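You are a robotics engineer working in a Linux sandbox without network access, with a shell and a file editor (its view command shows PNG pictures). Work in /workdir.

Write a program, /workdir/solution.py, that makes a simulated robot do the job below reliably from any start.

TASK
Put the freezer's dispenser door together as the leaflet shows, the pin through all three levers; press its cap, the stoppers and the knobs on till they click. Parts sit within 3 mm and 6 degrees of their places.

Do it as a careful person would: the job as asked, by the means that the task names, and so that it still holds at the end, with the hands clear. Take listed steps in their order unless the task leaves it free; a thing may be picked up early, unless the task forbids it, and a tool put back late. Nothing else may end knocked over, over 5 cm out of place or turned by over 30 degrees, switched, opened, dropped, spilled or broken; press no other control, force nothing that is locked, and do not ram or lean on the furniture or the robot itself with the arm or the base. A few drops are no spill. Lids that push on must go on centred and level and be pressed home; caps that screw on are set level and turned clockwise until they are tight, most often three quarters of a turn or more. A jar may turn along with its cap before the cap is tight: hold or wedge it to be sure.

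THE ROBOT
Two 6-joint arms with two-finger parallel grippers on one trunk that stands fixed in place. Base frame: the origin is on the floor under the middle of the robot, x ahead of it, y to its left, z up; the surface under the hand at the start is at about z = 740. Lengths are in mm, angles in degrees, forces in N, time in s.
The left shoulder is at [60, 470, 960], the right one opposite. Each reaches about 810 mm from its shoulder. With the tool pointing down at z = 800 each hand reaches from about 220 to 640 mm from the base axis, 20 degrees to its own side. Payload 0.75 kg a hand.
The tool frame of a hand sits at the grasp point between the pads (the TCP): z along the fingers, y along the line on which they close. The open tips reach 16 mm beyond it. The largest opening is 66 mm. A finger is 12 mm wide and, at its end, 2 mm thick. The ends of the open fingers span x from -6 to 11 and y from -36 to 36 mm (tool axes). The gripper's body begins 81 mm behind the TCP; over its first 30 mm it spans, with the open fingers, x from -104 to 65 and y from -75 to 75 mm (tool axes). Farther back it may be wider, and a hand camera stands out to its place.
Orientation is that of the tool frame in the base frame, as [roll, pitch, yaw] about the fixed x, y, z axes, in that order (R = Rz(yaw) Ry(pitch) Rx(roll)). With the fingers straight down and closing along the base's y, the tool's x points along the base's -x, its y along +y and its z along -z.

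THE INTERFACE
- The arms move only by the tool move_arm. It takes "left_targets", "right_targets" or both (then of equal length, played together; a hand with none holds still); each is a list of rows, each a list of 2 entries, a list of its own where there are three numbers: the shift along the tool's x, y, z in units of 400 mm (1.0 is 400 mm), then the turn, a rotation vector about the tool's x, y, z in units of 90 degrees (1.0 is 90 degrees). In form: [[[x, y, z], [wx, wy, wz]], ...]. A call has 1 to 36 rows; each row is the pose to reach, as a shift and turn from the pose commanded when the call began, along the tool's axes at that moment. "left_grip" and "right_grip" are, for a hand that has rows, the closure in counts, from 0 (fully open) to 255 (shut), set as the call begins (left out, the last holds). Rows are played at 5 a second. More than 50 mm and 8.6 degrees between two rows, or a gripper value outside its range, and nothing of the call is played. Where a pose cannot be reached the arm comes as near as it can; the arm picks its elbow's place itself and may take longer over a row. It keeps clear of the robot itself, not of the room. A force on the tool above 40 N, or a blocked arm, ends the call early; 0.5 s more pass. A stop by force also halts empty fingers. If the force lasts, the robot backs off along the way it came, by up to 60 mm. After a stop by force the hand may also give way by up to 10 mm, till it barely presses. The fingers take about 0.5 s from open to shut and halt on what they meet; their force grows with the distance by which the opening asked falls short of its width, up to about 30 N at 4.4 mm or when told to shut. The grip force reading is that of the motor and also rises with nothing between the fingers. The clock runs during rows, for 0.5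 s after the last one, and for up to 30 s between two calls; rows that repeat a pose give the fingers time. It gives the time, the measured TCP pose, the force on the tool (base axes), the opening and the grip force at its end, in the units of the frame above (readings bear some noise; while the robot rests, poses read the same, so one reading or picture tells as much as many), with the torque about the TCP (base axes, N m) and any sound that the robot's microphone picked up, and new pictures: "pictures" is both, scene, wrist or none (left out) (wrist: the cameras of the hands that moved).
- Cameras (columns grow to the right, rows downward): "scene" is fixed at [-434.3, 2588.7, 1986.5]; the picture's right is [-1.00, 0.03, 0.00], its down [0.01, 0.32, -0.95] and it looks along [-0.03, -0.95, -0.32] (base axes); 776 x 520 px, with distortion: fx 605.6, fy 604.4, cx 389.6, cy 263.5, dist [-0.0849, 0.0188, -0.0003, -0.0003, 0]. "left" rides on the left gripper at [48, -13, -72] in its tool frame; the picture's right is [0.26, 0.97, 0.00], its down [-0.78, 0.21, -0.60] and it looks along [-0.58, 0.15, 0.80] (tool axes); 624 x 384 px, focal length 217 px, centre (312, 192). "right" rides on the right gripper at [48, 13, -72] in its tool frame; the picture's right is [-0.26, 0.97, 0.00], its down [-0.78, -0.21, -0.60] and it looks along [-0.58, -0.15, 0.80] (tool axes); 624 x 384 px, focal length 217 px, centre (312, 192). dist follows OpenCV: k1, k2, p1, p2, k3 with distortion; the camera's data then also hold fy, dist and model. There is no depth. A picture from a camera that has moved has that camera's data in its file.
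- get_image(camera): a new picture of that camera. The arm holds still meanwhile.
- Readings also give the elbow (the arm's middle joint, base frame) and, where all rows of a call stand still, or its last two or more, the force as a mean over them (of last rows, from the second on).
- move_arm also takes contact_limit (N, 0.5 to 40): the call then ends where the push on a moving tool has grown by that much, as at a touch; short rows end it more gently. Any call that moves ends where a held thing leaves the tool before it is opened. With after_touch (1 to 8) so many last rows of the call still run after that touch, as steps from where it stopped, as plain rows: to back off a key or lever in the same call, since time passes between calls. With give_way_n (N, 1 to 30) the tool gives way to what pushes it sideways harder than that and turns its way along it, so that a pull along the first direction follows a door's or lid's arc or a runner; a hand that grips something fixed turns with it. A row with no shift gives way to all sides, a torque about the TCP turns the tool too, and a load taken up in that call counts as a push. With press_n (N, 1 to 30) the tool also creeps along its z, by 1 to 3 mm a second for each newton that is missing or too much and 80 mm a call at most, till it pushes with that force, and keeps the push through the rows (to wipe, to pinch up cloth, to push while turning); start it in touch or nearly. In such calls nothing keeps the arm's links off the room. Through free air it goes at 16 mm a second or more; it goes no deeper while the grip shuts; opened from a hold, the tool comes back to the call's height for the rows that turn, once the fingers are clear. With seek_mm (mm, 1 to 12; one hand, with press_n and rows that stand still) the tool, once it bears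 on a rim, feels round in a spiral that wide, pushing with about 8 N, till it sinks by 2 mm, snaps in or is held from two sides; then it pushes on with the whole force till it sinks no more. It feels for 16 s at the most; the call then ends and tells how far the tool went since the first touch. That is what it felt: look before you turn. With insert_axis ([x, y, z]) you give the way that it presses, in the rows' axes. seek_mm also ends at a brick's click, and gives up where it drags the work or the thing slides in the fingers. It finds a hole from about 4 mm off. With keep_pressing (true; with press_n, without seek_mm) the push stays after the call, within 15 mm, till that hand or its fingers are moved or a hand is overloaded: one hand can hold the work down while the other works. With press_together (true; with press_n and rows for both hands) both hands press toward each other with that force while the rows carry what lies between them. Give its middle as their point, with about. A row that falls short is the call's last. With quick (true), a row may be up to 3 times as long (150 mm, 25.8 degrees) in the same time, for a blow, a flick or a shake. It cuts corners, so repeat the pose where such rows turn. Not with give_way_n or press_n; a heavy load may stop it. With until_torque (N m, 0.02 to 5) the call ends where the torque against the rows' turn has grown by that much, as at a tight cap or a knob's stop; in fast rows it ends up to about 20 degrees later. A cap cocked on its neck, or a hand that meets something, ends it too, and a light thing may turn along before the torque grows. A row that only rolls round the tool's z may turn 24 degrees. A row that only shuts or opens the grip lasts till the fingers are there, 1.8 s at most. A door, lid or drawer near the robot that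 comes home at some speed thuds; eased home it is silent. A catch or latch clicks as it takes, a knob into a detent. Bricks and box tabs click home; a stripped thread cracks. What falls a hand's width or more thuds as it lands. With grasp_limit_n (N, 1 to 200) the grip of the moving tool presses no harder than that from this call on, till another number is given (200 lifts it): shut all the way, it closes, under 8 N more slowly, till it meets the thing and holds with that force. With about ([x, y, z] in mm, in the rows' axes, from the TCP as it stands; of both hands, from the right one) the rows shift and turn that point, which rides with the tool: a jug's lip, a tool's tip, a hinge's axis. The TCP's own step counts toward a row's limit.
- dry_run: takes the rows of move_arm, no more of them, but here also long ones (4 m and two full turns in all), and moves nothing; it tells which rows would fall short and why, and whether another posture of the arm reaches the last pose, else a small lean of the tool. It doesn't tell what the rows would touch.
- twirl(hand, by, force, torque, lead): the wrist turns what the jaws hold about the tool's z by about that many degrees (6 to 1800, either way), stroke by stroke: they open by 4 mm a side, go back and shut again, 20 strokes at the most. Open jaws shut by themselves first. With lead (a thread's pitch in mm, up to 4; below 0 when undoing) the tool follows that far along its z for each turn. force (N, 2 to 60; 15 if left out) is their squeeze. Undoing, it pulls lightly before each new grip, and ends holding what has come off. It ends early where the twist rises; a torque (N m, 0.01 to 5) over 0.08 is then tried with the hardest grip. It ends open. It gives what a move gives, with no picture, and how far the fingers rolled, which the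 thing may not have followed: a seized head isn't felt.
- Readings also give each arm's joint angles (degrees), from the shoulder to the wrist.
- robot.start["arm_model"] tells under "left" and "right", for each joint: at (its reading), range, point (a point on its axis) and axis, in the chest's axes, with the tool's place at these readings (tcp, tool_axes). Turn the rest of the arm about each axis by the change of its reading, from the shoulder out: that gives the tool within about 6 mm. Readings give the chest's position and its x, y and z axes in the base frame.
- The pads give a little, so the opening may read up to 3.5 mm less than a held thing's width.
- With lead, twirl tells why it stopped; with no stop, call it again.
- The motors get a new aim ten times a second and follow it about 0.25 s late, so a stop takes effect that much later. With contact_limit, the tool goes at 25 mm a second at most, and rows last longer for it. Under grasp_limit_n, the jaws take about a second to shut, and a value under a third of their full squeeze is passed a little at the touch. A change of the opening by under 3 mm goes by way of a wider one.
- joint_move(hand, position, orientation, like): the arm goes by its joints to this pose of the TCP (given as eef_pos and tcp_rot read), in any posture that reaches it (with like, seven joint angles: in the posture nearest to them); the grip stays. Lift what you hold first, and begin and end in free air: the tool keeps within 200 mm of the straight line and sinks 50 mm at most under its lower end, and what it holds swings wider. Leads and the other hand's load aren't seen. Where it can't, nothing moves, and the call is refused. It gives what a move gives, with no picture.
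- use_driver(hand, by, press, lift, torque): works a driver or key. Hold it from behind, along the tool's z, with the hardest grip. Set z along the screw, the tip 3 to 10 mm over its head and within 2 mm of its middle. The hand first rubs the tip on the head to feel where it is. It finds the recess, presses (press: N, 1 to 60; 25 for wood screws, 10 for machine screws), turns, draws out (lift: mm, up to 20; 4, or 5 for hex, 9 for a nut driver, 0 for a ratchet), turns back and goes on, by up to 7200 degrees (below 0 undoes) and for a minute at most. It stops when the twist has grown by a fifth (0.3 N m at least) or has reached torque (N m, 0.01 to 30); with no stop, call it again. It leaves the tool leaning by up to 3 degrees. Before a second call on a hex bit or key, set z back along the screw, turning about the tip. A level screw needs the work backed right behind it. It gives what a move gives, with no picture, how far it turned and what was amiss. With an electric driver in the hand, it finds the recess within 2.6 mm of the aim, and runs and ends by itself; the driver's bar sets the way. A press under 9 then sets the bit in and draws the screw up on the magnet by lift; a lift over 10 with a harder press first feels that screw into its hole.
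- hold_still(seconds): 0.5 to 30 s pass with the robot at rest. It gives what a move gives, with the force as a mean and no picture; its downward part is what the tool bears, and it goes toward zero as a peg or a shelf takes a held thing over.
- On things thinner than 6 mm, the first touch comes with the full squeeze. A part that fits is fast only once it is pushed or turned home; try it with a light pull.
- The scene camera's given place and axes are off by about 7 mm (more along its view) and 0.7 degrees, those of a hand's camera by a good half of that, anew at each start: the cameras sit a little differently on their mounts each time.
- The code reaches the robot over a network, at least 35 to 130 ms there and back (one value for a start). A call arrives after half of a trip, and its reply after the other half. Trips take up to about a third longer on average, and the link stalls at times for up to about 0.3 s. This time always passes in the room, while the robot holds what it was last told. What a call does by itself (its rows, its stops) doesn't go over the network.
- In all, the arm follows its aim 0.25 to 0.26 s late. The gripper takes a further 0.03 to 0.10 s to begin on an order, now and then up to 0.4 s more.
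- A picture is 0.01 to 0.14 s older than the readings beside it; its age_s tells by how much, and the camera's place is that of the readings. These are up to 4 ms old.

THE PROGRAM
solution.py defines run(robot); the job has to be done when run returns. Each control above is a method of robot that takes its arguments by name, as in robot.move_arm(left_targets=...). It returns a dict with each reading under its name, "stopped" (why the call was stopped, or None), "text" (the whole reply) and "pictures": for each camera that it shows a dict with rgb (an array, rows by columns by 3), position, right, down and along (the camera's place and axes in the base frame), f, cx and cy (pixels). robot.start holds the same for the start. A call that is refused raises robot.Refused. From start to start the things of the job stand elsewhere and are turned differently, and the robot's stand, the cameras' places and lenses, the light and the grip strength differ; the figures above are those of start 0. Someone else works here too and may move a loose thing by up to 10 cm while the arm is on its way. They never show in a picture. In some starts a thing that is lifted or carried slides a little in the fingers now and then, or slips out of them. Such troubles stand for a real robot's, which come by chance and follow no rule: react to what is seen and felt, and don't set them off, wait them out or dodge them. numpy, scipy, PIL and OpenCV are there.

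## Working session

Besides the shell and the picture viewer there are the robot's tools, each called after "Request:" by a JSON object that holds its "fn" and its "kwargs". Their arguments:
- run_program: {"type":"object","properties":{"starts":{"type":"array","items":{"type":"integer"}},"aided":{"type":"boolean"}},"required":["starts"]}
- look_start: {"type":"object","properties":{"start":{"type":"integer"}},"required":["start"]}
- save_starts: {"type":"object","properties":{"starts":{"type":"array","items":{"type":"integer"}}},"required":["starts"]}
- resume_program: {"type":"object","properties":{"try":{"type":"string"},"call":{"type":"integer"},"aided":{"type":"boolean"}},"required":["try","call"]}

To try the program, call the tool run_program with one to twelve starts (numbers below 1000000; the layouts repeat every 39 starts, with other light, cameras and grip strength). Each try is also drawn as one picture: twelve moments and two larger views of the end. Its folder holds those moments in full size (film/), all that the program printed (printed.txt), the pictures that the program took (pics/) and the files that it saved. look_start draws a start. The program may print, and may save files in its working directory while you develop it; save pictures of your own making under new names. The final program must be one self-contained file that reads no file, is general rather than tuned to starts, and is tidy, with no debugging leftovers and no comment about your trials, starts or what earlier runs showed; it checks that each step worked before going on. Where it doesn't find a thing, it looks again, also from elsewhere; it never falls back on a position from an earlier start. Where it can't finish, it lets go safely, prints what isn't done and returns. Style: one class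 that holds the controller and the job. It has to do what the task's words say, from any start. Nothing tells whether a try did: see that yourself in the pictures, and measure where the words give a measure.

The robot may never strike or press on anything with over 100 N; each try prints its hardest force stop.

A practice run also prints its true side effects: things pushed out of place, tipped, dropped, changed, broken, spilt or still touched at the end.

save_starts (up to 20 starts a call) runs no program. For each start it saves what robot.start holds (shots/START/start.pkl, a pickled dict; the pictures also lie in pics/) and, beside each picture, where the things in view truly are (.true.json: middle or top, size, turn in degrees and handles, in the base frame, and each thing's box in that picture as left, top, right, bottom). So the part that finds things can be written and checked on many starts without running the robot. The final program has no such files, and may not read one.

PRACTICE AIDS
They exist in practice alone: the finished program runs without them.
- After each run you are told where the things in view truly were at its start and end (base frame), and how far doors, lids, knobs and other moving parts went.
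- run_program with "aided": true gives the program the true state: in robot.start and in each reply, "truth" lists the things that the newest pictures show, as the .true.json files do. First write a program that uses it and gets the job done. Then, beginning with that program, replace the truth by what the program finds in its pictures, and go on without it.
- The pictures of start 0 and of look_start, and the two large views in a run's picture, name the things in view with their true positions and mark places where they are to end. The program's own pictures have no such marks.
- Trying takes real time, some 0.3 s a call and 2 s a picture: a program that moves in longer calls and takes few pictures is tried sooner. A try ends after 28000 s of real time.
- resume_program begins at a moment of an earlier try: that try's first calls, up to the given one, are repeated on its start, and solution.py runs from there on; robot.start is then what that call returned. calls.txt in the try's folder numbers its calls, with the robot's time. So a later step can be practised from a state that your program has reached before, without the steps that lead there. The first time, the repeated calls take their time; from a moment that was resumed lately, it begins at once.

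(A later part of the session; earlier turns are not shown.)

```bash
cd /workdir && cat src/c_parts.py src/d_see.py
```

```text
# ---------------------------------------------------------------- the things

DOOR_TOP = 846.0
BORES = (55, 0, -55)
HINGE = np.array([-34.0, 0, 12])
EARS = ((-78.3, -66.5), (-43.5, -11.5), (11.5, 43.5), (66.5, 78.3))
PAD = np.array([3.4, 0, 8])
WIDE = 66.0
NUMBERS = itertools.count()


def door_shape():
    """The door in its jig; the origin is the middle bore's mouth and the ears are toward -x."""
    door = new_shape()
    add_box(door, (-46, -100, -68), (26, 100, -1.2), [(0, 1), (2, 1)], 1.5, dark=True)
    add_box(door, (25, -121.6, -98.2), (35.1, 121.6, 0), fillet=3, dark=True)
    add_box(door, (-64.3, -149.6, -106), (59.3, 149.6, -100.7), gap=4, weight=0.5)
    door.rods += [(np.array([0, y, -50.0]), 0, 42, 35, 44) for y in (-55, 55)]
    for x, y, radius in [(0, y, 13.35) for y in BORES] + [(7.9, y, 5.35) for y in (84, -84)]:
        add_ring(door, (x, y, -1), 2, radius, (-1, 1), arc=RIM, crease=True, dark=True, weight=2)
        add_ring(door, (x, y, 0), 2, radius + 1, (-0.38, 0.92), arc=0.92, dark=-1, weight=2)
    for low, high in EARS:
        door.rods.append((HINGE, 1, 11, low, high))
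        door.boxes.append((HINGE + (-11.5, low, -18), HINGE + (11.5, high, 0), 1))
        for y, side in ((low, -1), (high, 1)):
            add_edge(door, spaced(HINGE + Y * (low + 1), HINGE + Y * (high - 1), 2.3), Y * side, 0, MANTLE, 11.5)
            add_ring(door, HINGE + Y * (y - side), 1, 10.5, (1, side), (-90, 90), fillet=1, crease=True)
            add_ring(door, HINGE + Y * y, 1, 5.7, (-1, side), crease=True, weight=0.5)
            for x in (-1, 1):
                top = HINGE + (10.5 * x, y - side, 0)
                add_line(door, top - Z * 11, top, (x, side, 0), 2.5, fillet=1, crease=True)
    for side in (-1, 1):
        add_line(door, (-44, 98.5 * side, -1.5), (25, 98.5 * side, -1.5), (0, side, 1), fillet=1.5, dark=True)
        add_box(door, (-54.8, 101 * side, -100.7), (21.6, 109.8 * side, -47.5), [(2, -1)], crease=True)
        add_box(door, (-54.8, 78 * side, -100.7), (-47.1, 101 * side, -47.5), [(2, -1), (1, side)], crease=True)
    return door


def turned_shape(*profile, gap=1.5):
    shape = new_shape()
    add_lathe(shape, profile, gap=gap)
    return shape


def lever_shape():
    """The origin lies under the hub's axis and the fork points along x."""
    lever = new_shape()
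    add_lathe(lever, [(6, 24), (6, 75), (4, 75), (4, 89), (3, 90)], centre=(8, 0, 0))
    add_box(lever, (0, -11, 0), (18, 11, 24), [(0, -1)], 0.5, 2.4, crease=True)
    add_box(lever, (18, -11, 0), (29, 11, 8), [(0, -1), (0, 1)], 0.3, 2, crease=True)
    add_line(lever, (29, -5.6, 8), (29, 5.6, 8), (1, 0, 1), 2, crease=True)
    lever.rods.append((Z * 12, 1, 12, -11, 11))
    for side in (-1, 1):
        add_edge(lever, spaced((0, -11, 12), (0, 11, 12), 2), Y * side, 0, MANTLE, 12)
        add_ring(lever, (0, 10.5 * side, 12), 1, 11.5, (1, side), (180, 360), fillet=0.5, crease=True)
        add_ring(lever, (0, 11 * side, 12), 1, 6, (-1, side), crease=True)
        add_box(lever, (29, 5.6 * side, 0), (40, 11 * side, 8), [(0, -1), (0, 1)], 0.3, 1.5, crease=True)
        for z, up in ((8, 1), (0, -1)):
            add_line(lever, (40, 5.6 * side, z), (44, 7.5 * side, z), (0.4, -side, up), 1.4, crease=True)
            add_line(lever, (40, 11 * side, z), (44, 9 * side, z), (0.4, side, up), 1.4, crease=True)
    return lever


def block_shape(*corners):
    shape = new_shape()
    for low, high in zip(corners[::2], corners[1::2]):
        add_box(shape, low, high)
    return shape


def finger_shape(opening):
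    """The edges of both fingers' blades, in the tool's frame."""
    shape = new_shape()
    for side in (-1, 1):
        far, near, heel, far_root, near_root, heel_root = (np.array([
            (-1.5, 0, 16), (8.3, 0, 16), (8.3, 1.7, 16), (-20.8, 5.3, -38), (17.5, 2.4, -28.2), (15.5, 17.3, -19.4)])
            + Y * opening / 2) * (1, side, 1)
        inner, back, front, outer = -Y * side, unit((-1, 0, 0.3)), unit((1, 0, 0.21)), unit((0, side, 0.44))
        for a, b, one, other in ((far, far_root, inner, back), (near, near_root, inner, front), (far, near, inner, Z),
                                 (heel, heel_root, front, outer), (near, heel, front, Z)):
            add_line(shape, a, b, one + other, 1.4, arc=unit(one + other) @ one, dark=True)
    return shape


def finger_hulls(mount, opening):
    """Corner points whose convex hulls enclose the fingers, in the camera's frame."""
    blade = [(-1.8, 0, 16), (-1.8, 2, 16), (8.4, 0, 16), (8.4, 2, 16),
             (-22, 5.5, -43), (-22, 28.5, -43), (20.6, 3, -43), (20.6, 28.5, -43)]
    root = [(x, y, z) for y in (3, 29) for x, z in ((-22, -43), (-30, -56), (-30, -68), (18, -64), (26, -61),
                                                    (29.3, -53), (26, -45), (18, -42))]
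    return [apply(inv(mount), (hull + Y * opening / 2) * (1, side, 1)) for side in (-1, 1) for hull in (blade, root)]


def hand_cloud(mount, opening, gap):
    """Points all over the gripper, its camera and the wrist, about gap apart."""
    points = [cloud(GRIPPER, gap), apply(mount, cloud(block_shape((-9, -10.5, -16), (9, 10.5, 1)), 0.7 * gap))]
    tip = np.array([(-3, 0, 16), (-3, 2, 16), (8.4, 2, 16), (8.4, 0, 16)])
    knuckle = np.array([(-33, 7, -53), (-33, 29, -53), (23, 29, -53), (23, 3, -53)])
    finger = [tip + share * (knuckle - tip) for share in np.linspace(0, 1, 130 // gap)]
    finger += [[(28, y, -47), (18, y, -68), (-26, y, -68)] for y in np.linspace(3, 29, 40 // gap)]
    return np.vstack(points + [(np.vstack(finger) + Y * opening / 2) * (1, side, 1) for side in (-1, 1)])


def cloud(shape, gap=10):
    """Points all over the shape's solids."""
    points = []
    for low, high, _ in shape.boxes:
        grid = np.array(list(itertools.product(*(np.linspace(a, b, int((b - a) / gap) + 2) for a, b in zip(low, high)))))
        points += list(grid[((grid == low) | (grid == high)).any(1)])
    for centre, axis, radius, h0, h1 in shape.rods:
        points += [centre + EYE[axis] * h + radius * (EYE[axis - 2] * np.cos(a) + EYE[axis - 1] * np.sin(a))
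                   for h in np.linspace(h0, h1, int((h1 - h0) / gap) + 2) for a in np.arange(8) * np.pi / 4]
    return np.array(points)


def new_thing(shape, T, kind=None, colour=None):
    """Something on the table; seat is its place on the door once it is there."""
    points = cloud(shape, 50)
    return Record(number=next(NUMBERS), shape=shape, pose=T, kind=kind, colour=colour, seat=None,
                  middle=(points.min(0) + points.max(0)) / 2, half=np.ptp(points, axis=0) / 2)


def room(points, allowance, things, floor=TABLE):
    """The least distance, with each point's allowance, of the points from the floor and the things; 25 at most."""
    allowance = np.broadcast_to(allowance, len(points))
    least = min(25, (points[:, 2] + allowance).min() - floor)
    low, high = points.min(0), points.max(0)
    for thing in things:
        middle = apply(thing.pose, thing.middle)
        if norm(middle - middle.clip(low, high)) - norm(thing.half) + allowance.min() < least:
            local = apply(inv(thing.pose), points)
            near = (np.abs(local - thing.middle) - thing.half).max(1) + allowance < least
            if near.any():
                least = min(least, (clearance(thing.shape, local[near]) + allowance[near]).min())
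    return least


def layer(shape, inner, outer):
    """Some points spread between two distances from the shape's surface; below 0 is inside."""
    corners = cloud(shape, 50)
    points = np.random.default_rng(0).uniform(corners.min(0) - outer, corners.max(0) + outer, (6000, 3))
    distances = clearance(shape, points)
    return points[(distances > inner) & (distances < outer)][:70]


def resting(shape, *turns):
    """The poses, over the origin, in which a shape rests on a level top when it is turned in one of these ways."""
    points = cloud(shape)
    middle = (points.min(0) + points.max(0)) / 2
    return [pose(-apply(T, middle) * (1, 1, 0) - Z * (apply(T, points)[:, 2].min() + 0.36)) @ T for T in map(spin, turns)]


def all_round(rests, turns, gap):
    """The resting poses with every heading that makes a difference."""
    return np.array([spin(Z * yaw) @ T for T in rests for yaw in range(0, 1 if turns > 1 and abs(T[2, 2]) > 0.9 else 360, gap)])


def gripping(tilt, depth):
    """The tool's pose for gripping an upright line at the origin, so far from the fingertips."""
    return spin(Y * (180 - tilt)) @ pose((-PAD[0], 0, depth - 16))


def new_kind(shape, rests, width, grips, travel, force, foot=None, way=-Z, axis=0, best_tilt=10, short=0, hands=HANDS,
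             clicks=False):
    """A kind of part; rests lists the turns in which it stands or lies. It is gripped where it is width thick, on an
    upright line at x = axis; a grip is a height and a depth. If it can stand on its head, it is then gripped as high as
    the foot. One of these hands pushes it by travel along way, after it first meets its place, with this force at the
    most, and lets go of it so much short of its seat. The nose goes first, the crown last."""
    headings, points = np.array([spin(Z * angle) for angle in range(0, 360, 8)]), cloud(shape)
    choices = [(*grip, tilt, ((tilt - best_tilt) / 22)**2 + 4 * k**0.5) for k, grip in enumerate(grips) for tilt in TILTS]
    choices += [(foot, 8, tilt, 6 + ((tilt - 135) / 8)**2) for tilt in range(120, 171, 10) if foot]
    choices = [(pose((axis, 0, height)) @ heading @ gripping(tilt, depth), cost)
               for height, depth, tilt, cost in choices for heading in (headings if axis else headings[:1])]
    grasps, costs = zip(*(choice for choice in choices if clearance(PALM, apply(inv(choice[0]), points)).min() > 0))
    nose, crown = (points[np.isclose(points @ way, end(points @ way))].mean(0) for end in (np.max, np.min))
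    return Record(shape=shape, cloud=points, width=width, travel=travel, force=force, way=way, short=short, hands=hands,
                  clicks=clicks, costs=np.array([costs] * 2), grasps=np.array(grasps),
                  rests=resting(shape, *rests, *[180 * Y] * bool(foot)), turns=headings[:1] if axis else headings,
                  nose=nose, crown=pose(crown) @ swing(Z, -way))


def sweeping(part, shift):
    """The poses from which a lever, just over the table, can push a part along the shift with its fork or a flank.
    It may lean, but only a little at a stopper, which topples unless it is pushed at its very foot."""
    frame = pose((*apply(part.pose, part.middle)[:2], TABLE + 1.5), Z * bearing(shift))
    rear = apply(inv(frame) @ part.pose, part.kind.cloud)[:, 0].min()
    flanks = [spin(Z * yaw) @ pose(-X * 28) for yaw in (78, 90, 102, -78, -90, -102)]
    lean = spin(Y * (4 if part.kind is STOPPER else 15))
    blades = [np.eye(4), lean] + [T for flank in flanks for T in (flank, flank @ pose(X * 14), lean @ flank, inv(lean) @ flank)]
    bases = [apply(T, LEVER.cloud[LEVER.cloud[:, 2] < 25]) for T in blades]
    return [frame @ pose((rear - 10 - base[:, 0].max(), 0, -base[:, 2].min())) @ T for T, base in zip(blades, bases)]


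def tightness(gap):
    return (max(0, 12 - gap) / 3)**2 if gap > 1 else np.inf


TILTS = (*range(0, 81, 10), 95, 110, -55, -75, -95)
DOOR = door_shape()
GRIPPER = block_shape((-24, -75, -108), (21, 75, -79), (21, -20, -112), (32, 20, -78),
                      (-106, -23, -140), (-25, 23, -94), (-33, -36, -225), (33, 36, -108))
PALM = block_shape((-33, -75, -225), (62, 75, -45))
WHOLE_HAND = block_shape(*PALM.boxes[0][:2], (-106, -23, -140), (-33, 23, -94), (-20, -30, -45), (20, 30, 10))
CORNERS = np.array([(3, 0, 12), (60, 0, -68), (0, -75, -79), (0, 75, -79), (-106, 0, -94), (0, 0, -225)])
TRUNK = new_thing(block_shape((-100, -600, 700), (178, 600, 872)), np.eye(4))
PRESSES = np.array([spin(Z * turn) @ spin(Y * (180 - tilt)) @ pose((-8 if tilt else -PAD[0], 0, -16))
                    for turn in range(0, 360, 15) for tilt in range(0, 61, 12)])
LEAFLET = block_shape((0, -210, 0), (30, 210, 297))
LEAFLET_FOOT = block_shape((0, -210, 0), (195, 210, 2))
HOLDER = block_shape((-17.5, -42.6, 0), (17.5, 42.6, 25), (-11, -65, 0), (11, 65, 4))
CRADLE = block_shape((-16, -59.5, 0), (16, 59.5, 3), (-12, -84, 0), (12, 84, 2.5),
                     (-10, -54, 0), (10, -46, 26), (-10, 46, 0), (10, 54, 26))
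VALVE = new_kind(turned_shape((11.5, 0), (13, 1.5), (13, 61), (5, 61), (5, 74), (12, 74), (12, 87.3), (11.3, 88), gap=2.5),
                 [0 * Y, 90 * Y], 24, [(82, 8)], 62, 12, foot=8)
STOPPER = new_kind(turned_shape((3.7, 0), (5, 1.3), (5, 30), (9, 30), (9, 46.8), (7.8, 48)),
                   [0 * Y, 82 * Y], 18, [(42, 8), (44.5, 4)], 30, 28, foot=35, clicks=True)
LEVER = new_kind(lever_shape(), [0 * Y, 90 * X, -90 * X, -101 * Y, 111 * Y], 12, [(42, 8), (64, 8), (84, 6)], 56, 6,
                 way=X, axis=8, short=1.8)
PIN = new_kind(turned_shape((1.5, 0), (4, 6), (4, 172), (10, 172), (10, 195), (9, 196), gap=3),
               [88 * Y], 8, [(125, 10), (125, 4)], 104, 20, best_tilt=70, short=68, hands=("right",))
CAP = new_kind(turned_shape((9.3, 0), (10, 0.7), (10, 23.2), (9.2, 24)),
               [0 * Y, 90 * Y], 20, [(15, 8), (20, 4)], 15, 24, foot=9, hands=("left",), clicks=True)
KNOB = new_kind(turned_shape((10.5, 0), (11.3, 1), (11.3, 15), (12.5, 30), (11.5, 38.6), (6.6, 42)),
                [0 * Y, 87.6 * Y], 25, [(30, 8), (33, 4)], 15, 28, foot=12, clicks=True)
CRADLED = pose((-109, 0, 22), 90 * Y)                   # the pin on its cradle


def leaflet_steps():
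    """The leaflet's steps, each with its part's place on the door and, if it sits on another part, that one's step."""
    def new_step(name, kind, colour, seat, base=None):
        return Record(name=name, kind=kind, colour=colour, seat=seat, base=base, part=None, clicked=False, done=False)

    places = list(zip(("left", "middle", "right"), BORES))
    valves = [new_step(where + " valve", VALVE, "white" if y else "blue", pose((0, y, -62))) for where, y in places]
    stoppers = [new_step(side + " stopper", STOPPER, "red", pose((8, 84 * SIDE[side], -30))) for side in HANDS]
    levers = [new_step(where + " lever", LEVER, "steel", pose((HINGE[0], y, 0))) for where, y in places]
    pin = new_step("pin", PIN, "steel", pose(HINGE + Y * 93.5, X * 90))
    cap = new_step("cap", CAP, "green", pose(HINGE + Y * 78.5, X * -90), pin)
    knobs = [new_step(colour + " knob", KNOB, colour, lever.seat @ pose((8, 0, 75)), lever)
             for colour, lever in zip(("cream", "pink", "brown"), levers)]
    return valves + stoppers + levers + [pin, cap] + knobs


# ---------------------------------------------------------------- pictures

def new_view(picture, camera, fingers=()):
    """A picture made ready for edge fitting, with the camera's pose and the hulls of the fingers, in its frame."""
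    image = cv2.GaussianBlur(picture["rgb"].astype(np.float32), (0, 0), 0.7)
    view = Record(image=image, camera=camera, f=picture["f"], centre=np.array([picture["cx"], picture["cy"]]) - 0.5,
                  fingers=[ConvexHull(hull).equations for hull in fingers], field=None)
    mask = np.zeros(image.shape[:2], np.uint8)
    for hull in fingers:
        corners = project(view, np.maximum(hull, (-np.inf, -np.inf, 2)))
        cv2.fillConvexPoly(mask, cv2.convexHull(corners.round().astype(np.int32)), 1)
    view.mask = cv2.dilate(mask, np.ones((7, 7), np.uint8)) > 0
    return view


def project(view, points):
    """The pixels of points given in the camera's frame."""
    return points[..., :2] / np.maximum(points[..., 2:], 1e-3) * view.f + view.centre


def uncovered(view, points):
    """Which of the points, given in the camera's frame, are in the picture and not behind the fingers."""
    column, row = project(view, points).clip(-1, 9999).round().astype(int).T
    height, width = view.mask.shape
    inside = (column > 2) & (column < width - 3) & (row > 2) & (row < height - 3) & (points[:, 2] > 15)
    masked = view.mask[row * inside, column * inside]
    close = np.flatnonzero(masked & (points[:, 2] < 100))
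    masked[close] = False
    for planes in view.fingers:
        slopes = points[close] @ planes[:, :3].T + 1e-9
        crossings = -planes[:, 3] / slopes
        masked[close] |= np.where(slopes < 0, crossings, 0).max(1) < np.where(slopes > 0, crossings, 1).min(1).clip(max=1)
    return inside & ~masked


def sample(view, pixels):
    return cv2.remap(view.image, pixels.astype(np.float32), None, cv2.INTER_CUBIC, borderMode=cv2.BORDER_REPLICATE)


def behind(things, eye, points):
    """Which of the points are hidden from the eye by one of the things."""
    hidden, rays = np.zeros(len(points), bool), unit(points - eye)
    for thing in things:
        near = np.flatnonzero(norm(np.cross(rays, apply(thing.pose, thing.middle) - eye)) < norm(thing.half))
        if len(near):
            back = inv(thing.pose)
            hidden[near] |= hides(thing.shape, apply(back, eye), apply(back, points[near]), -0.5)
    return hidden


def visible(view, shape, T, others=()):
    """The shape's edge samples that show in the view, with how their pixels move under a step() of the shape."""
    seen = inv(view.camera) @ T
    eye = inv(seen)[:3, 3]
    points, out, shows, dark = outline(shape, eye)
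    local = apply(seen, points)
    index = np.flatnonzero(shows & uncovered(view, local))
    index = index[~hides(shape, eye, points[index], 0.35)]
    index = index[~behind(others, view.camera[:3, 3], apply(T, points[index]))]
    local, points = local[index], points[index]
    depth = local[:, 2, None, None]
    shift = view.f / depth * (seen[:2, :3] - local[:, :2, None] / depth * seen[2, :3])
    tangent = np.einsum("nij,nj->ni", shift, shape.edges[index, 3:6])
    normal = unit(tangent)[:, ::-1] * (1, -1)
    normal[np.einsum("ni,nij,nj->n", normal, shift, out[index]) < 0] *= -1
    return Record(index=index, pixel=project(view, local), normal=normal, dark=dark[index],
                  weight=shape.edges[index, 13] * np.minimum(1, norm(tangent)),
                  motion=np.concatenate([shift, np.radians(np.cross(points[:, None], shift))], axis=2))


def edge_strength(across, along, image):
    """Near 1 for a clear edge of the direction asked for, near 0 for none."""
    contrast = np.maximum(norm(across) - 1.5 * norm(along) - 1, 0) / (0.5 * image.mean(-1) + 25)
    return contrast / (contrast + 0.12)


def match_edges(view, edges, sigma):
    """For each edge sample, how far along its normal the picture's edge lies and how sure that is."""
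    reach = int(2.5 * sigma + 1)
    steps = np.arange(-reach - 0.5, reach + 0.6, 0.5)
    pixels = edges.pixel[:, None] + steps[:, None] * edges.normal[:, None]
    dx, dy = ((sample(view, pixels + way) - sample(view, pixels - way)) / 2 for way in np.eye(2))
    nx, ny = edges.normal.T[..., None, None]
    across = dx * nx + dy * ny
    strength = edge_strength(across, dy * nx - dx * ny, sample(view, pixels)) * (across.sum(2) * edges.dark[:, None] >= 0)
    size = norm(across)
    before, here, after = size[:, :-2], size[:, 1:-1], size[:, 2:]
    miss = steps[1:-1] + (0.25 * (before - after) / np.minimum(before - 2 * here + after, -1e-6)).clip(-0.5, 0.5)
    weight = strength[:, 1:-1] * (here >= before) * (here > after) * np.exp(-miss**2 / (2 * sigma**2))
    total = weight.sum(1)
    return (weight * miss).sum(1) / (total + 1e-9), total / (total + 0.25)


def refine(views, shape, T, guess, prior, others=(), sigmas=(2.5, 2, 1.5, 1.2, 1, 0.8, 0.7, 0.7)):
    """Moves the pose T until the shape's edges lie on those of the views; prior is what is known about the guess."""
    for sigma in sigmas:
        information, pull, found, total = np.zeros((6, 6)), np.zeros(6), 0.0, 0.0
        for view in views:
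            edges = visible(view, shape, T, others)
            if len(edges.index):
                miss, sure = match_edges(view, edges, sigma)
                rows = np.einsum("ni,nij->nj", edges.normal, edges.motion)
                weight = sure * edges.weight / 2
                information += rows.T @ (rows * weight[:, None])
                pull += rows.T @ (weight * miss)
                found, total = found + sure @ edges.weight, total + edges.weight.sum()
        T = T @ step(np.linalg.solve(information + prior, pull + prior @ offset(inv(T) @ guess)))
    moved = offset(inv(guess) @ T)
    return Record(pose=T, information=information, score=found / (total + 5), seen=total, surprise=moved @ prior @ moved)


def edge_field(view):
    """Blurred edge strength for sixteen directions of the step from dark to light, for rough searches."""
    if view.field is None:
        view.field = np.zeros((16, *view.mask.shape), np.uint8)
        dy, dx = np.gradient(view.image, axis=(0, 1))
        for k, angle in enumerate(np.radians(np.arange(8) * 22.5)):
            cos, sin = float(np.cos(angle)), float(np.sin(angle))
            across = dx * cos + dy * sin
            strength, rising = 255 * edge_strength(across, dy * cos - dx * sin, view.image), across.sum(2) > 0
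            for layer, sided in ((k, rising), (k + 8, ~rising)):
                view.field[layer] = cv2.GaussianBlur(cv2.dilate(strength * sided, np.ones((3, 3))), (0, 0), 1.5)
    return view.field


def locate(views, shape, guess, spread, others=(), tries=4):
    """The pose near the guess (spread: covariance, or six deviations) in which the shape best fits the views."""
    covariance = np.diag(np.square(spread, dtype=float)) if np.ndim(spread) == 1 else spread
    prior, root = np.linalg.inv(covariance), np.linalg.cholesky(covariance)
    random, starts = np.random.default_rng(0), []

    def merit(about, steps):
        total, weights = np.zeros(len(steps)), 1e-9
        for view in views:
            edges = visible(view, shape, about, others)
            some = slice(None, None, len(edges.index) // 160 + 1)
            field = edge_field(view)
            column, row = (edges.pixel[some, :, None] + edges.motion[some] @ steps.T).round().astype(int).swapaxes(0, 1)
            at = row.clip(0, field.shape[1] - 1), column.clip(0, field.shape[2] - 1)
            way = np.round(bearing(edges.normal[some].T) / 22.5).astype(int)[:, None]
            values = np.maximum(field[(way % 16, *at)], field[((way + 8) % 16, *at)] * (edges.dark[some, None] == 0))
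            total, weights = total + edges.weight[some] @ values / 255, weights + edges.weight[some].sum()
        return total / weights

    if tries:
        steps = 1.3 * random.standard_normal((4000, 6)) @ root.T
        for share in (0.4, 0.2, 0.1):
            best = steps[np.argsort(-merit(guess, steps))[:60]]
            steps = np.vstack([best, best.repeat(30, 0) + share * random.standard_normal((1800, 6)) @ root.T])
        steps = steps[np.argsort(-merit(guess, steps))]
        while len(steps) and len(starts) < tries:
            starts.append(guess @ step(steps[0]))
            steps = steps[norm(np.linalg.solve(root, (steps - steps[0]).T).T) > 1]
    fits = [refine(views, shape, T, guess, prior, others) for T in [guess] + starts]
    return max(fits, key=lambda fit: fit.score - 0.003 * fit.surprise)


# ---------------------------------------------------------------- colours and the map of the table

TINTS = dict(table=(0, 0, 0), white=(0.2, -0.14, 0.3), steel=(0.15, -0.09, -0.3), black=(0.16, -0.1, -1.3),
             blue=(-0.3, 0.4, -0.45), green=(-0.38, -0.47, -0.35), red=(1.15, -0.22, -0.4), cream=(0.25, -0.31, 0.3),
             pink=(0.63, 0.03, 0), brown=(0.54, -0.28, -0.67))
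AKIN = dict(white=dict(steel=0.5), steel=dict(white=0.8, black=0.8), black=dict(steel=0.5), red=dict(white=0.3))
CELL = 4
GRID = np.moveaxis(np.mgrid[100:1040:CELL, -880:880:CELL, TABLE + CELL:TABLE + 2 * CELL:CELL], 0, -1)[:, :, 0]


def tint(rgb):
    """Red over green, blue over green and brightness, as logarithms; TINTS gives them less those of the table."""
    return np.log(rgb + 8) @ np.array([(1, 0, 1 / 3), (-1, -1, 1 / 3), (0, 1, 1 / 3)], np.float32)


def pixels_of(view, points, others=()):
    """Which of the points show in the view, and their rows and columns."""
    local = apply(inv(view.camera), points)
    index = np.flatnonzero(uncovered(view, local) & (norm(local) < 750))
    index = index[~behind(others, view.camera[:3, 3], points[index])]
    return index, tuple(project(view, local[index]).round().astype(int).T[::-1])


def reversed_end(views, part, others):
    """Whether the dark hole of a cap or a knob shows at the other end than its pose says."""
    rings = np.array([apply(spin(Z * angle), X * radius) for radius in (1.8, 7.3) for angle in range(0, 360, 45)])
    total = 0
    for view, sign in itertools.product(views, (-1, 1)):
        points = apply(part.pose, part.middle + Z * sign * part.half[2] + rings)
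        facing = sign * unit(view.camera[:3, 3] - points[0]) @ part.pose[:3, 2]
        index, pixels = pixels_of(view, points, others)
        if facing > 0.3 and len(index) == len(points):
            hole, face = np.median(tint(view.image[pixels])[:, 2].reshape(2, -1), axis=1)
            total += sign * facing * np.clip(face - hole - 0.2, -0.15, 0.3)
    return total


def label_views(views):
    """Names the colour of each pixel in one camera's views; the commonest one before the robot is the table's."""
    before = GRID[45:135:3, 120:-120:3].reshape(-1, 3)
    tints = np.vstack([tint(view.image[pixels_of(view, before)[1]]) for view in views])
    alike = norm(tints[::len(tints) // 200 + 1, None, :2] - tints[:, :2]) < 0.03
    table = np.median(tints[alike[alike.sum(1).argmax()]], 0)
    for view in views:
        tints = tint(view.image) - table
        view.labels = np.argmin([norm((tints - known) * (1, 1, 0.15)) for known in TINTS.values()], 0).astype(np.uint8)
        bare, light = (view.labels == 0).astype(np.float32), tints[..., 2]
        around = cv2.blur(light * bare, (41, 41)) / (cv2.blur(bare, (41, 41)) + 1e-6)
        view.labels[(bare > 0) & (light < around - 0.2)] = list(TINTS).index("steel")


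def votes(views, points, others=()):
    """For each point, the share of the views that show each colour there; near views count more."""
    flat = points.reshape(-1, 3)
    tally = np.zeros((len(flat), len(TINTS)), np.float32)
    for view in views:
        index, pixels = pixels_of(view, flat, others)
        tally[index, view.labels[pixels]] += np.minimum(1.5, 300 / norm(flat[index] - view.camera[:3, 3]))**2
    return (tally / (tally.sum(1, keepdims=True) + 0.1)).reshape(*points.shape[:-1], -1)


def liking(colour):
    """How much each colour of a pixel speaks for a thing of this colour being there."""
    return np.array([{"table": -1, colour: 1, **AKIN.get(colour, {})}.get(name, 0) for name in TINTS], np.float32)


def pattern(volume, cells, poses, points):
    """The mean of the volume's values over the points, for each of the poses shifted to each of the grid's cells."""
    volume = np.atleast_3d(volume)
    strides = np.array([volume.shape[1] * volume.shape[2], volume.shape[2], 1])
    shifts = [((apply(T, points) / CELL).round().astype(int) - (0, 0, 1)).clip((-999, -999, 0), (999, 999, strides[1] - 1))
              for T in poses]
    return np.array([volume.take((cells @ strides[:2])[:, None] + shift @ strides, mode="clip").mean(1) for shift in shifts])


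def patch(*corners):
    """Points all over level rectangles, each given by two corners."""
    return np.array([(x, y, 0) for low, high in zip(corners[::2], corners[1::2])
                     for x in range(low[0], high[0] + 1, 8) for y in range(low[1], high[1] + 1, 12)])


def on_table(cell, T):
    """The pose T, which is given from the table's top, shifted to a cell of the grid."""
    return pose((*GRID[tuple(cell)][:2], TABLE)) @ T


def grown(mask, radius):
    return cv2.dilate(np.uint8(mask), cv2.getStructuringElement(cv2.MORPH_ELLIPSE, (2 * radius // CELL + 1,) * 2)) > 0


def shrunk(mask, radius):
    return ~grown(~mask, radius)


def blobs(mask):
    """The cells of each connected part of the mask, the largest first."""
    count, labels = cv2.connectedComponents(mask.astype(np.uint8))
    return sorted((np.argwhere(labels == k) for k in range(1, count)), key=len, reverse=True)


def block_over(cells, height):
    """The smallest block that stands over these cells of the grid."""
    middle, size, angle = cv2.minAreaRect(GRID[tuple(cells.T)][:, :2].astype(np.float32))
    half = np.array(size) / 2 + CELL / 2
    return new_thing(block_shape((*-half, 0), (*half, height)), pose((*middle, TABLE), Z * angle))


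def covered(things, margin):
    """Which cells of the grid lie within the margin of the things."""
    points, mask = GRID.reshape(-1, 3), np.zeros(GRID.shape[:2], bool)
    for thing in things:
        local = apply(inv(thing.pose), points)
        near = np.flatnonzero((np.abs(local - thing.middle) - thing.half).max(1) < margin)
        mask.flat[near] |= clearance(thing.shape, local[near]) < margin
    return mask
```

```bash
cd /workdir && cat src/e_move.py src/f_find.py
```

```text
# ---------------------------------------------------------------- the controller and the job

STIFFNESS = np.array([86, 280, 225, 40, 76, 15.0])      # N m per radian
LAG = np.array([(0, 0, 0.33, 0), (-0.1, 1.15, 0.26, 0.47), (0.5, 0, 0.42, 0), (0, 0, 0, 0), (0.1, 0, 0, 0), (0, 0, 0, 0)])
LAG_DOUBT = np.array([(0.1, 0, 0.1, 0), (0.5, 0.5, 0.15, 0.15), (0.4, 0, 0.15, 0)] + [(0.15, 0, 0, 0)] * 3)
LONGEST_LEAD = 60                                       # of the aim before the tool; with more the arm counts as blocked
DEAD_BAND = np.array([0.04, 0.04, 0.06, 0, 0, 0])
DOUBT = np.r_[np.tile([0.35, 0.4, 0.4, 2, 1.5, 4, 0.7, 0.7, 0.7, 0.3, 0.3, 0.3], 2), 12, 12, 0.3, 0.05, 0.05, 4]
SURVEY = ((230, 5, 0), (250, 35, 0), (360, 55, 0), (380, 20, 0), (540, 18, 10), (470, 42, 0), (600, 42, 15))
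SECOND_SURVEY = ((290, -12, 15), (300, 62, 15), (440, 62, 15), (430, 30, 0), (450, 0, 15), (560, -2, 25), (640, 28, 25),
                 (620, 55, 25))
AWAY, HOVER = 45, 16                                    # how far the hand draws back; the gap before a seat
DETOUR = 9                                              # the cost of setting a part down on its way
EASY, TIGHT = 12, 16                                    # costs up to which a grasp counts as easy, and as safe
FOUND = 0.42                                            # the share of a thing's edges that has to show
SLACK = np.diag(np.square([0.3, 0.3, 0.3, 0.08, 0.08, 0.08]))


class DoorAssembly:
    def __init__(self, robot):
        self.robot, self.mishaps = robot, (RuntimeError, robot.Refused)
        self.things, self.foreseen, self.sightings, self.views = [], [], [], []
        self.steps = leaflet_steps()
        self.door, self.door_guess, self.clicks, self.moves_left = None, None, 0, 12
        self.errors, self.covariance = np.zeros(len(DOUBT)), np.diag(DOUBT**2)
        self.left, self.right = self.arms = [self.new_arm(hand) for hand in HANDS]
        self.take_reading(robot.start)

    # ------------------------------------------------------------ moving

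    def new_arm(self, hand):
        """An arm's state; mount is the camera's pose on the hand and hold that of the held part."""
        start, first = self.robot.start, 12 * HANDS.index(hand)
        mount = inv(read_pose(start, hand)) @ camera_pose(start["pictures"][hand])
        return Record(hand=hand, mount=mount, aim=read_pose(start, hand), slack=np.eye(4),
                      lag=LAG.copy(), lag_spread=LAG_DOUBT[:, :, None]**2 * np.eye(4), offsets=slice(first, first + 6),
                      tweak=slice(first + 6, first + 12), held=None, hold=None, gripped=None,
                      firm=False, stays=False, shunned=[], clouds={})

    def take_reading(self, reply):
        self.reply = reply
        for arm in self.arms:
            arm.q = inverse(arm.hand, read_pose(reply, arm.hand))
            arm.opening = reply[arm.hand + "_grip_width"]

    def tool(self, arm, q=None):
        """Where the tool truly is when the joints read q."""
        q = arm.q if q is None else q
        return arm.slack @ forward(arm.hand, q + self.errors[arm.offsets]) @ step(self.errors[arm.tweak])

    def posture(self, arm, T):
        """What the joints read when the tool truly is at T."""
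        return inverse(arm.hand, inv(arm.slack) @ T @ inv(step(self.errors[arm.tweak]))) - self.errors[arm.offsets]

    def wake(self, arm):
        """Commands the pose that keeps the arm where it is, so that the pose which later rows start from is known."""
        aim = self.aim_for(arm, arm.q, np.zeros(6))
        turn = Rotation.from_matrix(aim[:3, :3]).as_euler("xyz", degrees=True)
        self.take_reading(self.robot.joint_move(hand=arm.hand, position=aim[:3, 3].tolist(), orientation=turn.tolist(),
                                                like=self.reply[arm.hand + "_joint angles"]))
        arm.aim = aim

    def aim_for(self, arm, q, ways, lead=0):
        """The pose to command for the joints to come to rest at q, when they arrive turning these ways."""
        aim = q + lead - (arm.lag * lag_terms(q, ways)).sum(1)
        aim[1] = min(aim[1], LOWEST_AIM)
        return forward(arm.hand, aim)

    def play(self, arm, aims, **options):
        """Sends the tool through these poses, in rows and calls that the robot takes; False if it was stopped."""
        poses = [arm.aim]
        for T in aims:
            last, change = poses[-1], offset(inv(poses[-1]) @ T)
            count = int(max(norm(change[:3]) / 45, norm(change[3:]) / 8)) + 1
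            poses += [last @ step(change * (k + 1) / count) for k in range(count)]
        for first in range(1, len(poses), 36):
            batch = poses[first:first + 36]
            rows = [(offset(inv(arm.aim) @ T).reshape(2, 3) / [[400], [90]]).tolist() for T in batch]
            self.take_reading(self.robot.move_arm(**{arm.hand + "_targets": rows}, **options))
            self.clicks += any(line.startswith("heard") and ("snap" in line or "click" in line)
                               for line in self.reply["text"].split("\n"))
            short = self.reply["stopped"] or "out of reach" in self.reply["text"]
            arm.aim = read_pose(self.reply, arm.hand) if short else batch[-1]
            if short:
                self.wake(arm)
            self.check_grips()
            if short:
                return False
        return True

    def check_grips(self):
        for arm in self.arms:
            if arm.held and arm.opening < 0.4 * arm.held.kind.width:
                self.things.remove(arm.held)
                arm.held = None
                raise RuntimeError("the part slipped out of the fingers")

    def drive(self, arm, postures, force=np.zeros(3), learn=False):
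        """Runs the joints through these postures. The aims make up for their sag and friction and, with a force
        (N, base axes), lead them by as much as it takes for the tool to push with it."""
        reached, ways, stops = arm.q, np.zeros(6), []
        for q in postures:
            moves = np.abs(q - reached) > DEAD_BAND
            reached, ways = np.where(moves, q, reached), np.where(moves, np.sign(q - reached), ways)
            stops = (stops or [(arm.q, ways)]) + [(reached, ways)]
        slopes = jacobian(arm.hand, arm.q)[:3]
        bend = slopes.T @ force / 1000 / STIFFNESS
        bend = np.degrees(bend) * LONGEST_LEAD / max(LONGEST_LEAD, norm(slopes @ bend))
        aims = [self.aim_for(arm, q, ways, bend) for q, ways in stops]
        arm.lag_spread[:, 0, 0] += LAG_DOUBT[:, 0]**2 * min(0.4, 0.004 + np.abs(reached - arm.q).max() / 100)
        done = self.play(arm, aims + aims[-1:])
        if done and learn:
            self.learn_lag(arm, lag_terms(reached, ways), arm.q - reached, ways != 0)
        return done

    def learn_lag(self, arm, terms, misses, moved):
        """A Kalman filter's update of each moved joint's sag and friction."""
        for k in np.flatnonzero(moved):
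            shared = arm.lag_spread[k] @ terms[k]
            gain = shared / (shared @ terms[k] + (0.14 if k == 1 else 0.24)**2)
            arm.lag[k] += gain * misses[k].clip(-0.8, 0.8)
            arm.lag_spread[k] -= np.outer(gain, shared)

    def line(self, arm, T, pace):
        """The postures on the straight way to T, pace mm apart."""
        start = self.tool(arm)
        change = offset(inv(start) @ T)
        count = int(max(norm(change[:3]) / pace, norm(change[3:]) / 5)) + 1
        return [self.posture(arm, start @ step(change * (k + 1) / count)) for k in range(count)]

    def move(self, arm, T, within=np.inf, point=PAD, way=np.zeros(3)):
        """Moves straight to T, and corrects until the point (in the tool's frame) is within so many mm; along the way,
        if one is given, it may be three times as far off. Gives how far off it is."""
        lag = arm.lag.copy()
        for attempt in range(8):
            if not self.drive(arm, self.line(arm, T, 10), learn=True):
                raise RuntimeError("the arm was held up")
            miss = apply(self.tool(arm), point) - apply(T, point)
            if norm(miss - way * (miss @ way) * 2 / 3) < within + 0.08 * attempt:
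                return norm(miss)
            if attempt and norm(miss) > 9:
                break
        if norm(miss) > 4:                              # something is in the way, so the misses told nothing of the lag
            arm.lag = lag
            self.drive(arm, [arm.q])
        return norm(miss)

    def set_opening(self, arm, opening):
        if abs(opening - arm.opening) > 1:
            self.play(arm, [arm.aim], **{arm.hand + "_grip": int(np.clip(255 - opening * 255 / WIDE, 0, 255))})

    def obstacles(self, arm, skip=None):
        """What the arm has to keep clear of. The other hand makes room, unless it has to stay."""
        other = self.other(arm)
        hands = [new_thing(WHOLE_HAND, self.tool(other))] if other.stays else []
        things = [thing for thing in self.things if thing is not skip and thing is not arm.held]
        return things + self.foreseen + hands + [TRUNK]

    def hand_points(self, arm, opening, spacing=13):
        key = round(opening), spacing
        if key not in arm.clouds:
            arm.clouds[key] = hand_cloud(arm.mount, *key)
        return arm.clouds[key]

    def gap(self, arm, T, opening, skip=None):
        """How much room the hand has at T, up to 25 mm; the fingertips count as 4 mm farther off."""
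        for spacing in (13, 4):
            points = self.hand_points(arm, opening, spacing)
            points, allowance = apply(T, points), (points[:, 2] / 10 + 3).clip(0, 4)
            least = room(points, allowance, self.obstacles(arm, skip), 0)
            if not 0 < least < 8:
                break
        return min(least, room(points, allowance, []))

    def way_gap(self, arm, q):
        """The room of the whole arm, with what it holds, in this posture."""
        T, frames = self.tool(arm, q), joint_frames(arm.hand, q)
        others = self.obstacles(arm)
        gaps = [self.gap(arm, T, arm.opening), room(spaced(frames[2][:3, 3], frames[3][:3, 3], 30), -40, others)]
        if arm.held:
            gaps.append(room(apply(T @ arm.hold, arm.held.kind.cloud), 0, others))
        return min(gaps)

    def exits(self, arm, q):
        """Ways from this posture up into the open, each a cost and a list of postures."""
        backed = self.posture(arm, self.tool(arm, q) @ pose(-Z * AWAY))
        ways = [(angle, [q, raised(q, angle)]) for angle in (0, 5, 10, 16, 24, 34)]
        if joint_margin(backed) > 0 and np.abs(backed - q).max() < 40:
            ways += [(angle + 7, [q, backed, raised(backed, angle)]) for angle in (0, 8, 16, 28)]
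        return ways

    def travel(self, arm, T):
        """Takes the tool to T through free air, rising over what is in the way; False if there is no way. The room
        that the arm needs grows from either end of the way."""
        arm.slack = np.eye(4)
        start, goal = arm.q, self.posture(arm, T)
        ends = [(forward(arm.hand, q)[:3, 3], self.way_gap(arm, q)) for q in (start, goal)]

        def postures(corners, pace):
            return [q for a, b in zip(corners, corners[1:]) for q in joint_line(arm.hand, a, b, pace)]

        def clear(corners, share):
            for q in postures(corners, 14):
                place = forward(arm.hand, q)[:3, 3]
                needed = min(share * min(22, 0.8 * gap + norm(place - end) / 12) for end, gap in ends)
                if self.way_gap(arm, q) < min(needed, *(gap - 1 if gap < 4 else np.inf for _, gap in ends)):
                    return False
            return True

        for share in (1, 0.7, 0.4):
            outs, ins = ([way for way in self.exits(arm, q) if clear(way[1], share)] for q in (start, goal))
            for (_, out), (_, back) in sorted(itertools.product(outs, ins), key=lambda pair: pair[0][0] + pair[1][0]):
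                if clear([out[-1], back[-1]], share):
                    if not self.drive(arm, postures(out + back[::-1], 35) or [goal]):
                        raise RuntimeError("the arm was stopped on its way")
                    return True
        return False

    def park(self, arm):
        """Takes the hand up and out to its own side."""
        rest = leaning(shoulder(arm.hand) + (270, -30 * SIDE[arm.hand], 60), 0, 10)
        if norm(self.tool(arm)[:3, 3] - rest[:3, 3]) > 40 and not arm.stays:
            self.travel(arm, rest)

    def other(self, arm):
        return self.left if arm is self.right else self.right

    # ------------------------------------------------------------ looking and calibrating

    def look(self, arm):
        return self.view_of(arm, self.robot.get_image(camera=arm.hand)["pictures"][arm.hand], arm.q, arm.opening)

    def view_of(self, arm, picture, q, opening):
        view = new_view(picture, self.tool(arm, q) @ arm.mount, finger_hulls(arm.mount, opening))
        view.arm, view.picture, view.q, view.opening = arm, picture, q, opening
        return view

    def fit_mount(self, arm):
        """Measures the camera's place on the hand by the open fingers, seen before several backgrounds."""
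        views = [new_view(view.picture, arm.mount) for view in self.views if view.arm is arm][:4]
        fit = locate(views, finger_shape(arm.opening), np.eye(4), [3.5] * 3 + [0.4] * 3, tries=16)
        arm.mount, arm.clouds = inv(fit.pose) @ arm.mount, {}
        self.views = [self.view_of(view.arm, view.picture, view.q, view.opening) for view in self.views]
        self.note('mount', fit.score, arm.mount[:3, 3])

    def blockers(self, but):
        """What may hide a thing from the camera."""
        for arm in self.arms:
            if arm.held:
                arm.held.pose = self.tool(arm) @ arm.hold
        return [thing for thing in self.things if thing is not but]

    def door_error(self, arm, q, seen):
        """By how much the arm's model misplaces a door that its camera saw so, and how that grows with the errors."""
        frames = joint_frames(arm.hand, q + self.errors[arm.offsets])
        frames = inv(self.door.pose) @ np.array(frames[:6] + [frames[6] @ step(self.errors[arm.tweak])] * 3)
        axes = frames[range(9), :3, (2, 1, 1, 2, 1, 2, 0, 1, 2)]
        twists = np.hstack([np.radians(np.cross(frames[:, :3, 3], axes)), axes]).T
        slopes = np.zeros((6, len(DOUBT)))
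        slopes[:, arm.offsets], slopes[:, -6:] = twists[:, :6], -np.eye(6)
        slopes[:, arm.tweak] = np.hstack([np.vstack([axes[6:].T, np.zeros((3, 3))]), twists[:, 6:]])
        return offset(frames[-1] @ arm.mount @ seen), slopes

    def calibrate(self):
        """Fits the arms' joint offsets and the door's pose to all sightings of the door."""
        for _ in range(3):
            information, pull = np.diag(DOUBT**-2), -self.errors / DOUBT**2
            for sighting in self.sightings:
                error, slopes = self.door_error(sighting.arm, sighting.q, sighting.seen)
                weight = sighting.weight / (1 + sighting.misfit / 12)
                information, pull = information + slopes.T @ weight @ slopes, pull - slopes.T @ weight @ error
            self.covariance = np.linalg.inv(information)
            self.errors += self.covariance @ pull
            self.door.pose = self.door_guess @ step(self.errors[-6:])
            for sighting in self.sightings:
                sighting.error = self.door_error(sighting.arm, sighting.q, sighting.seen)[0]
                sighting.misfit = sighting.error @ sighting.weight @ sighting.error
        for thing in self.things:
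            if thing.seat is not None:
                thing.pose = self.door.pose @ thing.seat

    def sight_door(self, view):
        """Finds the door in the view and corrects the arm by it; False if it doesn't show well enough."""
        arm = view.arm
        arm.slack = np.eye(4)
        view.camera = self.tool(arm, view.q) @ arm.mount
        slopes = self.door_error(arm, view.q, inv(view.camera) @ self.door.pose)[1]
        spread = slopes @ self.covariance @ slopes.T + 9 * SLACK
        fit = locate([view], DOOR, self.door.pose, spread, self.blockers(self.door), 8 if spread.trace() > 12 else 2)
        if fit.score < 0.36 or fit.seen < 100 or fit.surprise > 40:
            return False
        noise = 4 * np.linalg.inv(fit.information + 1e-3 * np.eye(6))
        sighting = Record(arm=arm, q=view.q, seen=inv(view.camera) @ fit.pose, misfit=0,
                          weight=np.linalg.inv(noise + SLACK))
        self.sightings.append(sighting)
        self.calibrate()
        arm.slack = self.door.pose @ step(-SLACK @ sighting.weight @ sighting.error) @ inv(self.door.pose)
        view.camera = self.tool(arm, view.q) @ arm.mount
        return True

    def face(self, arm, target, distance, turn=0, tilt=25):
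        """Points the camera at the target from this distance, about so turned from the shoulder's direction and so
        tilted; False if there is no room."""
        ahead = bearing(target - shoulder(arm.hand)) + turn
        spot = apply(arm.mount, unit((0, -0.42, 1)) * distance)
        choices = sorted(itertools.product(range(-90, 91, 15), range(0, 81, 8)),
                         key=lambda choice: choice[0]**2 + 4 * (choice[1] - tilt)**2)
        for heading, lean in choices:
            T = leaning(target, ahead + heading, lean) @ pose(-spot)
            if joint_margin(self.posture(arm, T)) > 5 and self.gap(arm, T, arm.opening) > 22 and self.travel(arm, T):
                return True
        return False

    # ------------------------------------------------------------ finding things

    def survey(self, stations):
        """Pictures of the table; a station is a distance from the shoulder, a turn inward and a tilt."""
        for arm in self.arms:
            self.park(self.other(arm))
            self.set_opening(arm, WIDE)
            for reach, turn, tilt in stations:
                heading = -SIDE[arm.hand] * turn
                for rise in (30, 70, 110):
                    T = leaning(shoulder(arm.hand) + apply(spin(Z * heading), (reach, 0, rise)), heading, tilt)
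                    if self.strain(arm, T) < np.inf and self.gap(arm, T, WIDE) >= 25 and self.travel(arm, T):
                        self.views.append(self.look(arm))
                        break

    def develop(self):
        """Brings the views' camera poses up to date and names their colours."""
        for arm in self.arms:
            arm.slack = np.eye(4)
            views = [view for view in self.views if view.arm is arm]
            for view in views:
                view.camera = self.tool(arm, view.q) @ arm.mount
            label_views(views)

    def find_door(self):
        """Finds the black door with bare table round it, and calibrates both arms roughly on it."""
        self.develop()
        black, bare = votes(self.views, GRID + Z * 70) @ liking("black"), votes(self.views, GRID)[..., 0]
        cells, yaws = 2 * np.argwhere(black[::2, ::2] > 0.4), [spin(Z * yaw) for yaw in range(-45, 46, 5)]
        around = patch((-100, -160), (-76, 160), (72, -160), (96, 160), (-76, -186), (72, -162), (-76, 162), (72, 186))
        scores = pattern(black, cells, yaws, patch((-44, -96), (32, 96))) + pattern(bare, cells, yaws, around)
        if scores.max(initial=0) < 1:
            return False
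        yaw, cell = np.unravel_index(scores.argmax(), scores.shape)
        self.door_guess = on_table(cells[cell], pose(Z * (DOOR_TOP - TABLE)) @ yaws[yaw])
        self.door, self.sightings = new_thing(DOOR, self.door_guess), []
        self.things, self.errors, self.covariance = [self.door], np.zeros(len(DOUBT)), np.diag(DOUBT**2)
        for view in sorted(self.views, key=lambda view: -visible(view, DOOR, self.door.pose).weight.sum()):
            self.sight_door(view)
        return len(self.sightings) >= 2

    def find_leaflet(self, shares):
        """Finds the leaflet by its long white lower edge with bare table before it."""
        bare, white = shares[..., 0], shares @ liking("white")
        cells, yaws = np.argwhere((white > 0.3) & grown(bare > 0.5, 8)), [spin(Z * yaw) for yaw in range(-45, 46)]
        before = patch((-22, -210), (-6, 210), (-6, -238), (18, -214), (-6, 214), (18, 238))
        scores = pattern(white, cells, yaws, patch((2, -204), (18, 204))) + pattern(bare, cells, yaws, before)
        self.note('leaflet', scores.max(initial=0))
        if scores.max(initial=0) > 1.1:
            yaw, cell = np.unravel_index(scores.argmax(), scores.shape)
            foot = on_table(cells[cell], yaws[yaw])
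            self.things += [new_thing(LEAFLET, foot @ spin(Y * 27)), new_thing(LEAFLET_FOOT, foot)]

    def find_furniture(self):
        """Finds the table's top, its free spots, the leaflet and other large things, which count as tall; gives
        the cells that smaller things stand on."""
        self.develop()
        self.things = [thing for thing in self.things if thing is self.door or thing.seat is not None]
        shares = votes(self.views, GRID, self.things)
        top = shrunk(covered([block_over(blobs(shrunk(shares[..., 0] > 0.5, 8))[0], 99)], 0), 4)
        self.find_leaflet(shares * top[..., None])
        shares = votes(self.views, GRID, self.things)
        taken = top & (shares[..., 1:].sum(2) > 3 * shares[..., 0] + 0.1) & ~covered(self.things, 8)
        self.things += [block_over(cells, 330) for cells in blobs(grown(shrunk(taken, 32), 32))]
        self.spots = GRID[::6, ::6][(shrunk(top, 64) & shrunk(shares[..., 0] > 0.3, 16))[::6, ::6]] - Z * CELL
        self.dbg = shares[..., 0], taken, top
        return taken & ~covered(self.things, 8)

    def find_things(self):
        """Lists the things on the table anew: the known shapes one by one, where colours and edges show them, and
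        a plain block for anything else."""
        taken = self.find_furniture()
        near = grown(taken, 12)
        points = GRID[near][:, None] + np.outer(range(23), Z * CELL)
        shares = votes(self.views, points, self.things)
        wanted = [(shape, [np.eye(4)], None, "white") for shape in (HOLDER, CRADLE)]
        wanted += [(task.kind.shape, task.kind.rests, task.kind, task.colour) for task in self.steps if not task.part]
        wanted.sort(key=lambda entry: entry[2] is LEVER)
        volume, found = np.zeros((*taken.shape, 23), np.float32), set()
        for least, (k, (shape, rests, kind, colour)) in itertools.product((FOUND, FOUND - 0.1), enumerate(wanted)):
            if k in found:
                continue
            T = self.cradled_pin() if kind is PIN else None
            if T is None:
                volume[near] = shares @ liking(colour)
                cells = np.argwhere(grown(taken, 4) & ~covered(self.things, 4 if least == FOUND else 16))
                poses = all_round(rests, len(kind.turns) if kind else 1, 10)
                inside, around = (pattern(volume, cells, poses, layer(shape, *span)) for span in ((-99, -1.2), (5, 9)))
                T = self.best_match(shape, poses, cells, inside - around / 2 - 0.08 * (poses[:, 2, 2:3] < 0.9), least)
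            if T is not None:
                found.add(k)
                self.things.append(new_thing(shape, T, kind, colour))
                inside = clearance(shape, apply(inv(T), points.reshape(-1, 3))) < 2
                shares[inside.reshape(points.shape[:2])] = np.eye(len(TINTS))[0]
        volume[near] = shares[..., 0] < 0.25
        for rest in blobs(grown(shrunk(taken & ~covered(self.things, 12), 8), 8)):
            self.things.append(block_over(rest, CELL * (2 + volume[tuple(rest.T)].cumprod(1).sum(1).max())))
        self.dbg += (taken & ~covered(self.things, 10),)

    def match(self, shape, guess, spread):
        """How well the shape's edges show near the guess, in the views that have the most of it, and its pose there."""
        views = sorted(self.views, key=lambda view: -visible(view, shape, guess, self.things).weight.sum()
                       / norm((view.camera - guess)[:3, 3]))[:5]
        fit = locate(views, shape, guess, spread, self.things, 1)
        alone = [refine([view], shape, fit.pose, fit.pose, np.diag([1, 1, 1, 25, 25, 25]), self.things, (1.2, 0.9, 0.7, 0.7))
                 for view in views]
        score = sum(one.score * (one.seen + 5) for one in alone) / (fit.seen + 5) - 0.002 * fit.surprise
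        self.note('   cand', NAMES[id(shape)], fit.pose[:3, 3], fit.pose[2, 2], fit.score - 0.002 * fit.surprise, score, fit.seen, fit.surprise)
        return score, fit.pose

    def cradled_pin(self):
        """The pin's pose if it lies on the cradle."""
        matches = [self.match(PIN.shape, thing.pose @ spin(Z * yaw) @ CRADLED, (1.5, 1.5, 6, 0.7, 0.7, 0.01))
                   for thing in self.things if thing.shape is CRADLE for yaw in (90, -90)]
        return max([(FOUND - 0.04, None)] + matches, key=lambda match: match[0])[1]

    def best_match(self, shape, poses, cells, scores, least):
        """Of the poses with the best scores, the one whose edges show best; None if none of them shows."""
        best, floor = (least, None), max(0.2, scores.max(initial=0) - 0.35)
        for _ in range(30):
            if scores.max(initial=0) <= floor:
                break
            k, cell = np.unravel_index(scores.argmax(), scores.shape)
            guess, distances = on_table(cells[cell], poses[k]), norm(cells - cells[cell]) * CELL
            match = self.match(shape, guess, spread_about(inv(poses[k]), (4, 4, 0.7, 0.3, 0.3, 10)))
            best = max(best, match, key=lambda match: match[0])
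            alike = np.einsum("nij,ij->n", poses[:, :3, :3], poses[k, :3, :3]) > 2.8
            scores[np.ix_(alike, distances < 20)] = -1
            if match[0] > FOUND + 0.1:
                scores[:, distances > (-1 if guess[2, 2] > 0.9 else 30)] = -1
        self.note(' BEST', NAMES[id(shape)], best[0])
        return best[1]

    def look_over_table(self):
        """Finds the loose things anew; where one is missing, it looks from more places."""
        if not self.views:
            self.survey(SURVEY)
        self.find_things()
        if sum(bool(thing.kind) for thing in self.things) < len(self.steps):
            self.survey(SECOND_SURVEY)
            self.find_things()
        self.views = []

    def study_door(self, arm):
        """Calibrates the arm on the door, seen in several postures."""
        self.park(self.other(arm))
        seen = 0
        for turn, tilt in ((0, 25), (45, 40), (-45, 40), (0, 56), (30, 8), (-30, 16), (60, 56), (-60, 56)):
            if self.face(arm, apply(self.door.pose, (-15, 0, -10)), 190, turn, tilt):
                self.views.append(self.look(arm))
                seen += self.sight_door(self.views[-1])
            if seen == 5:
                break
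        return seen >= 3
```

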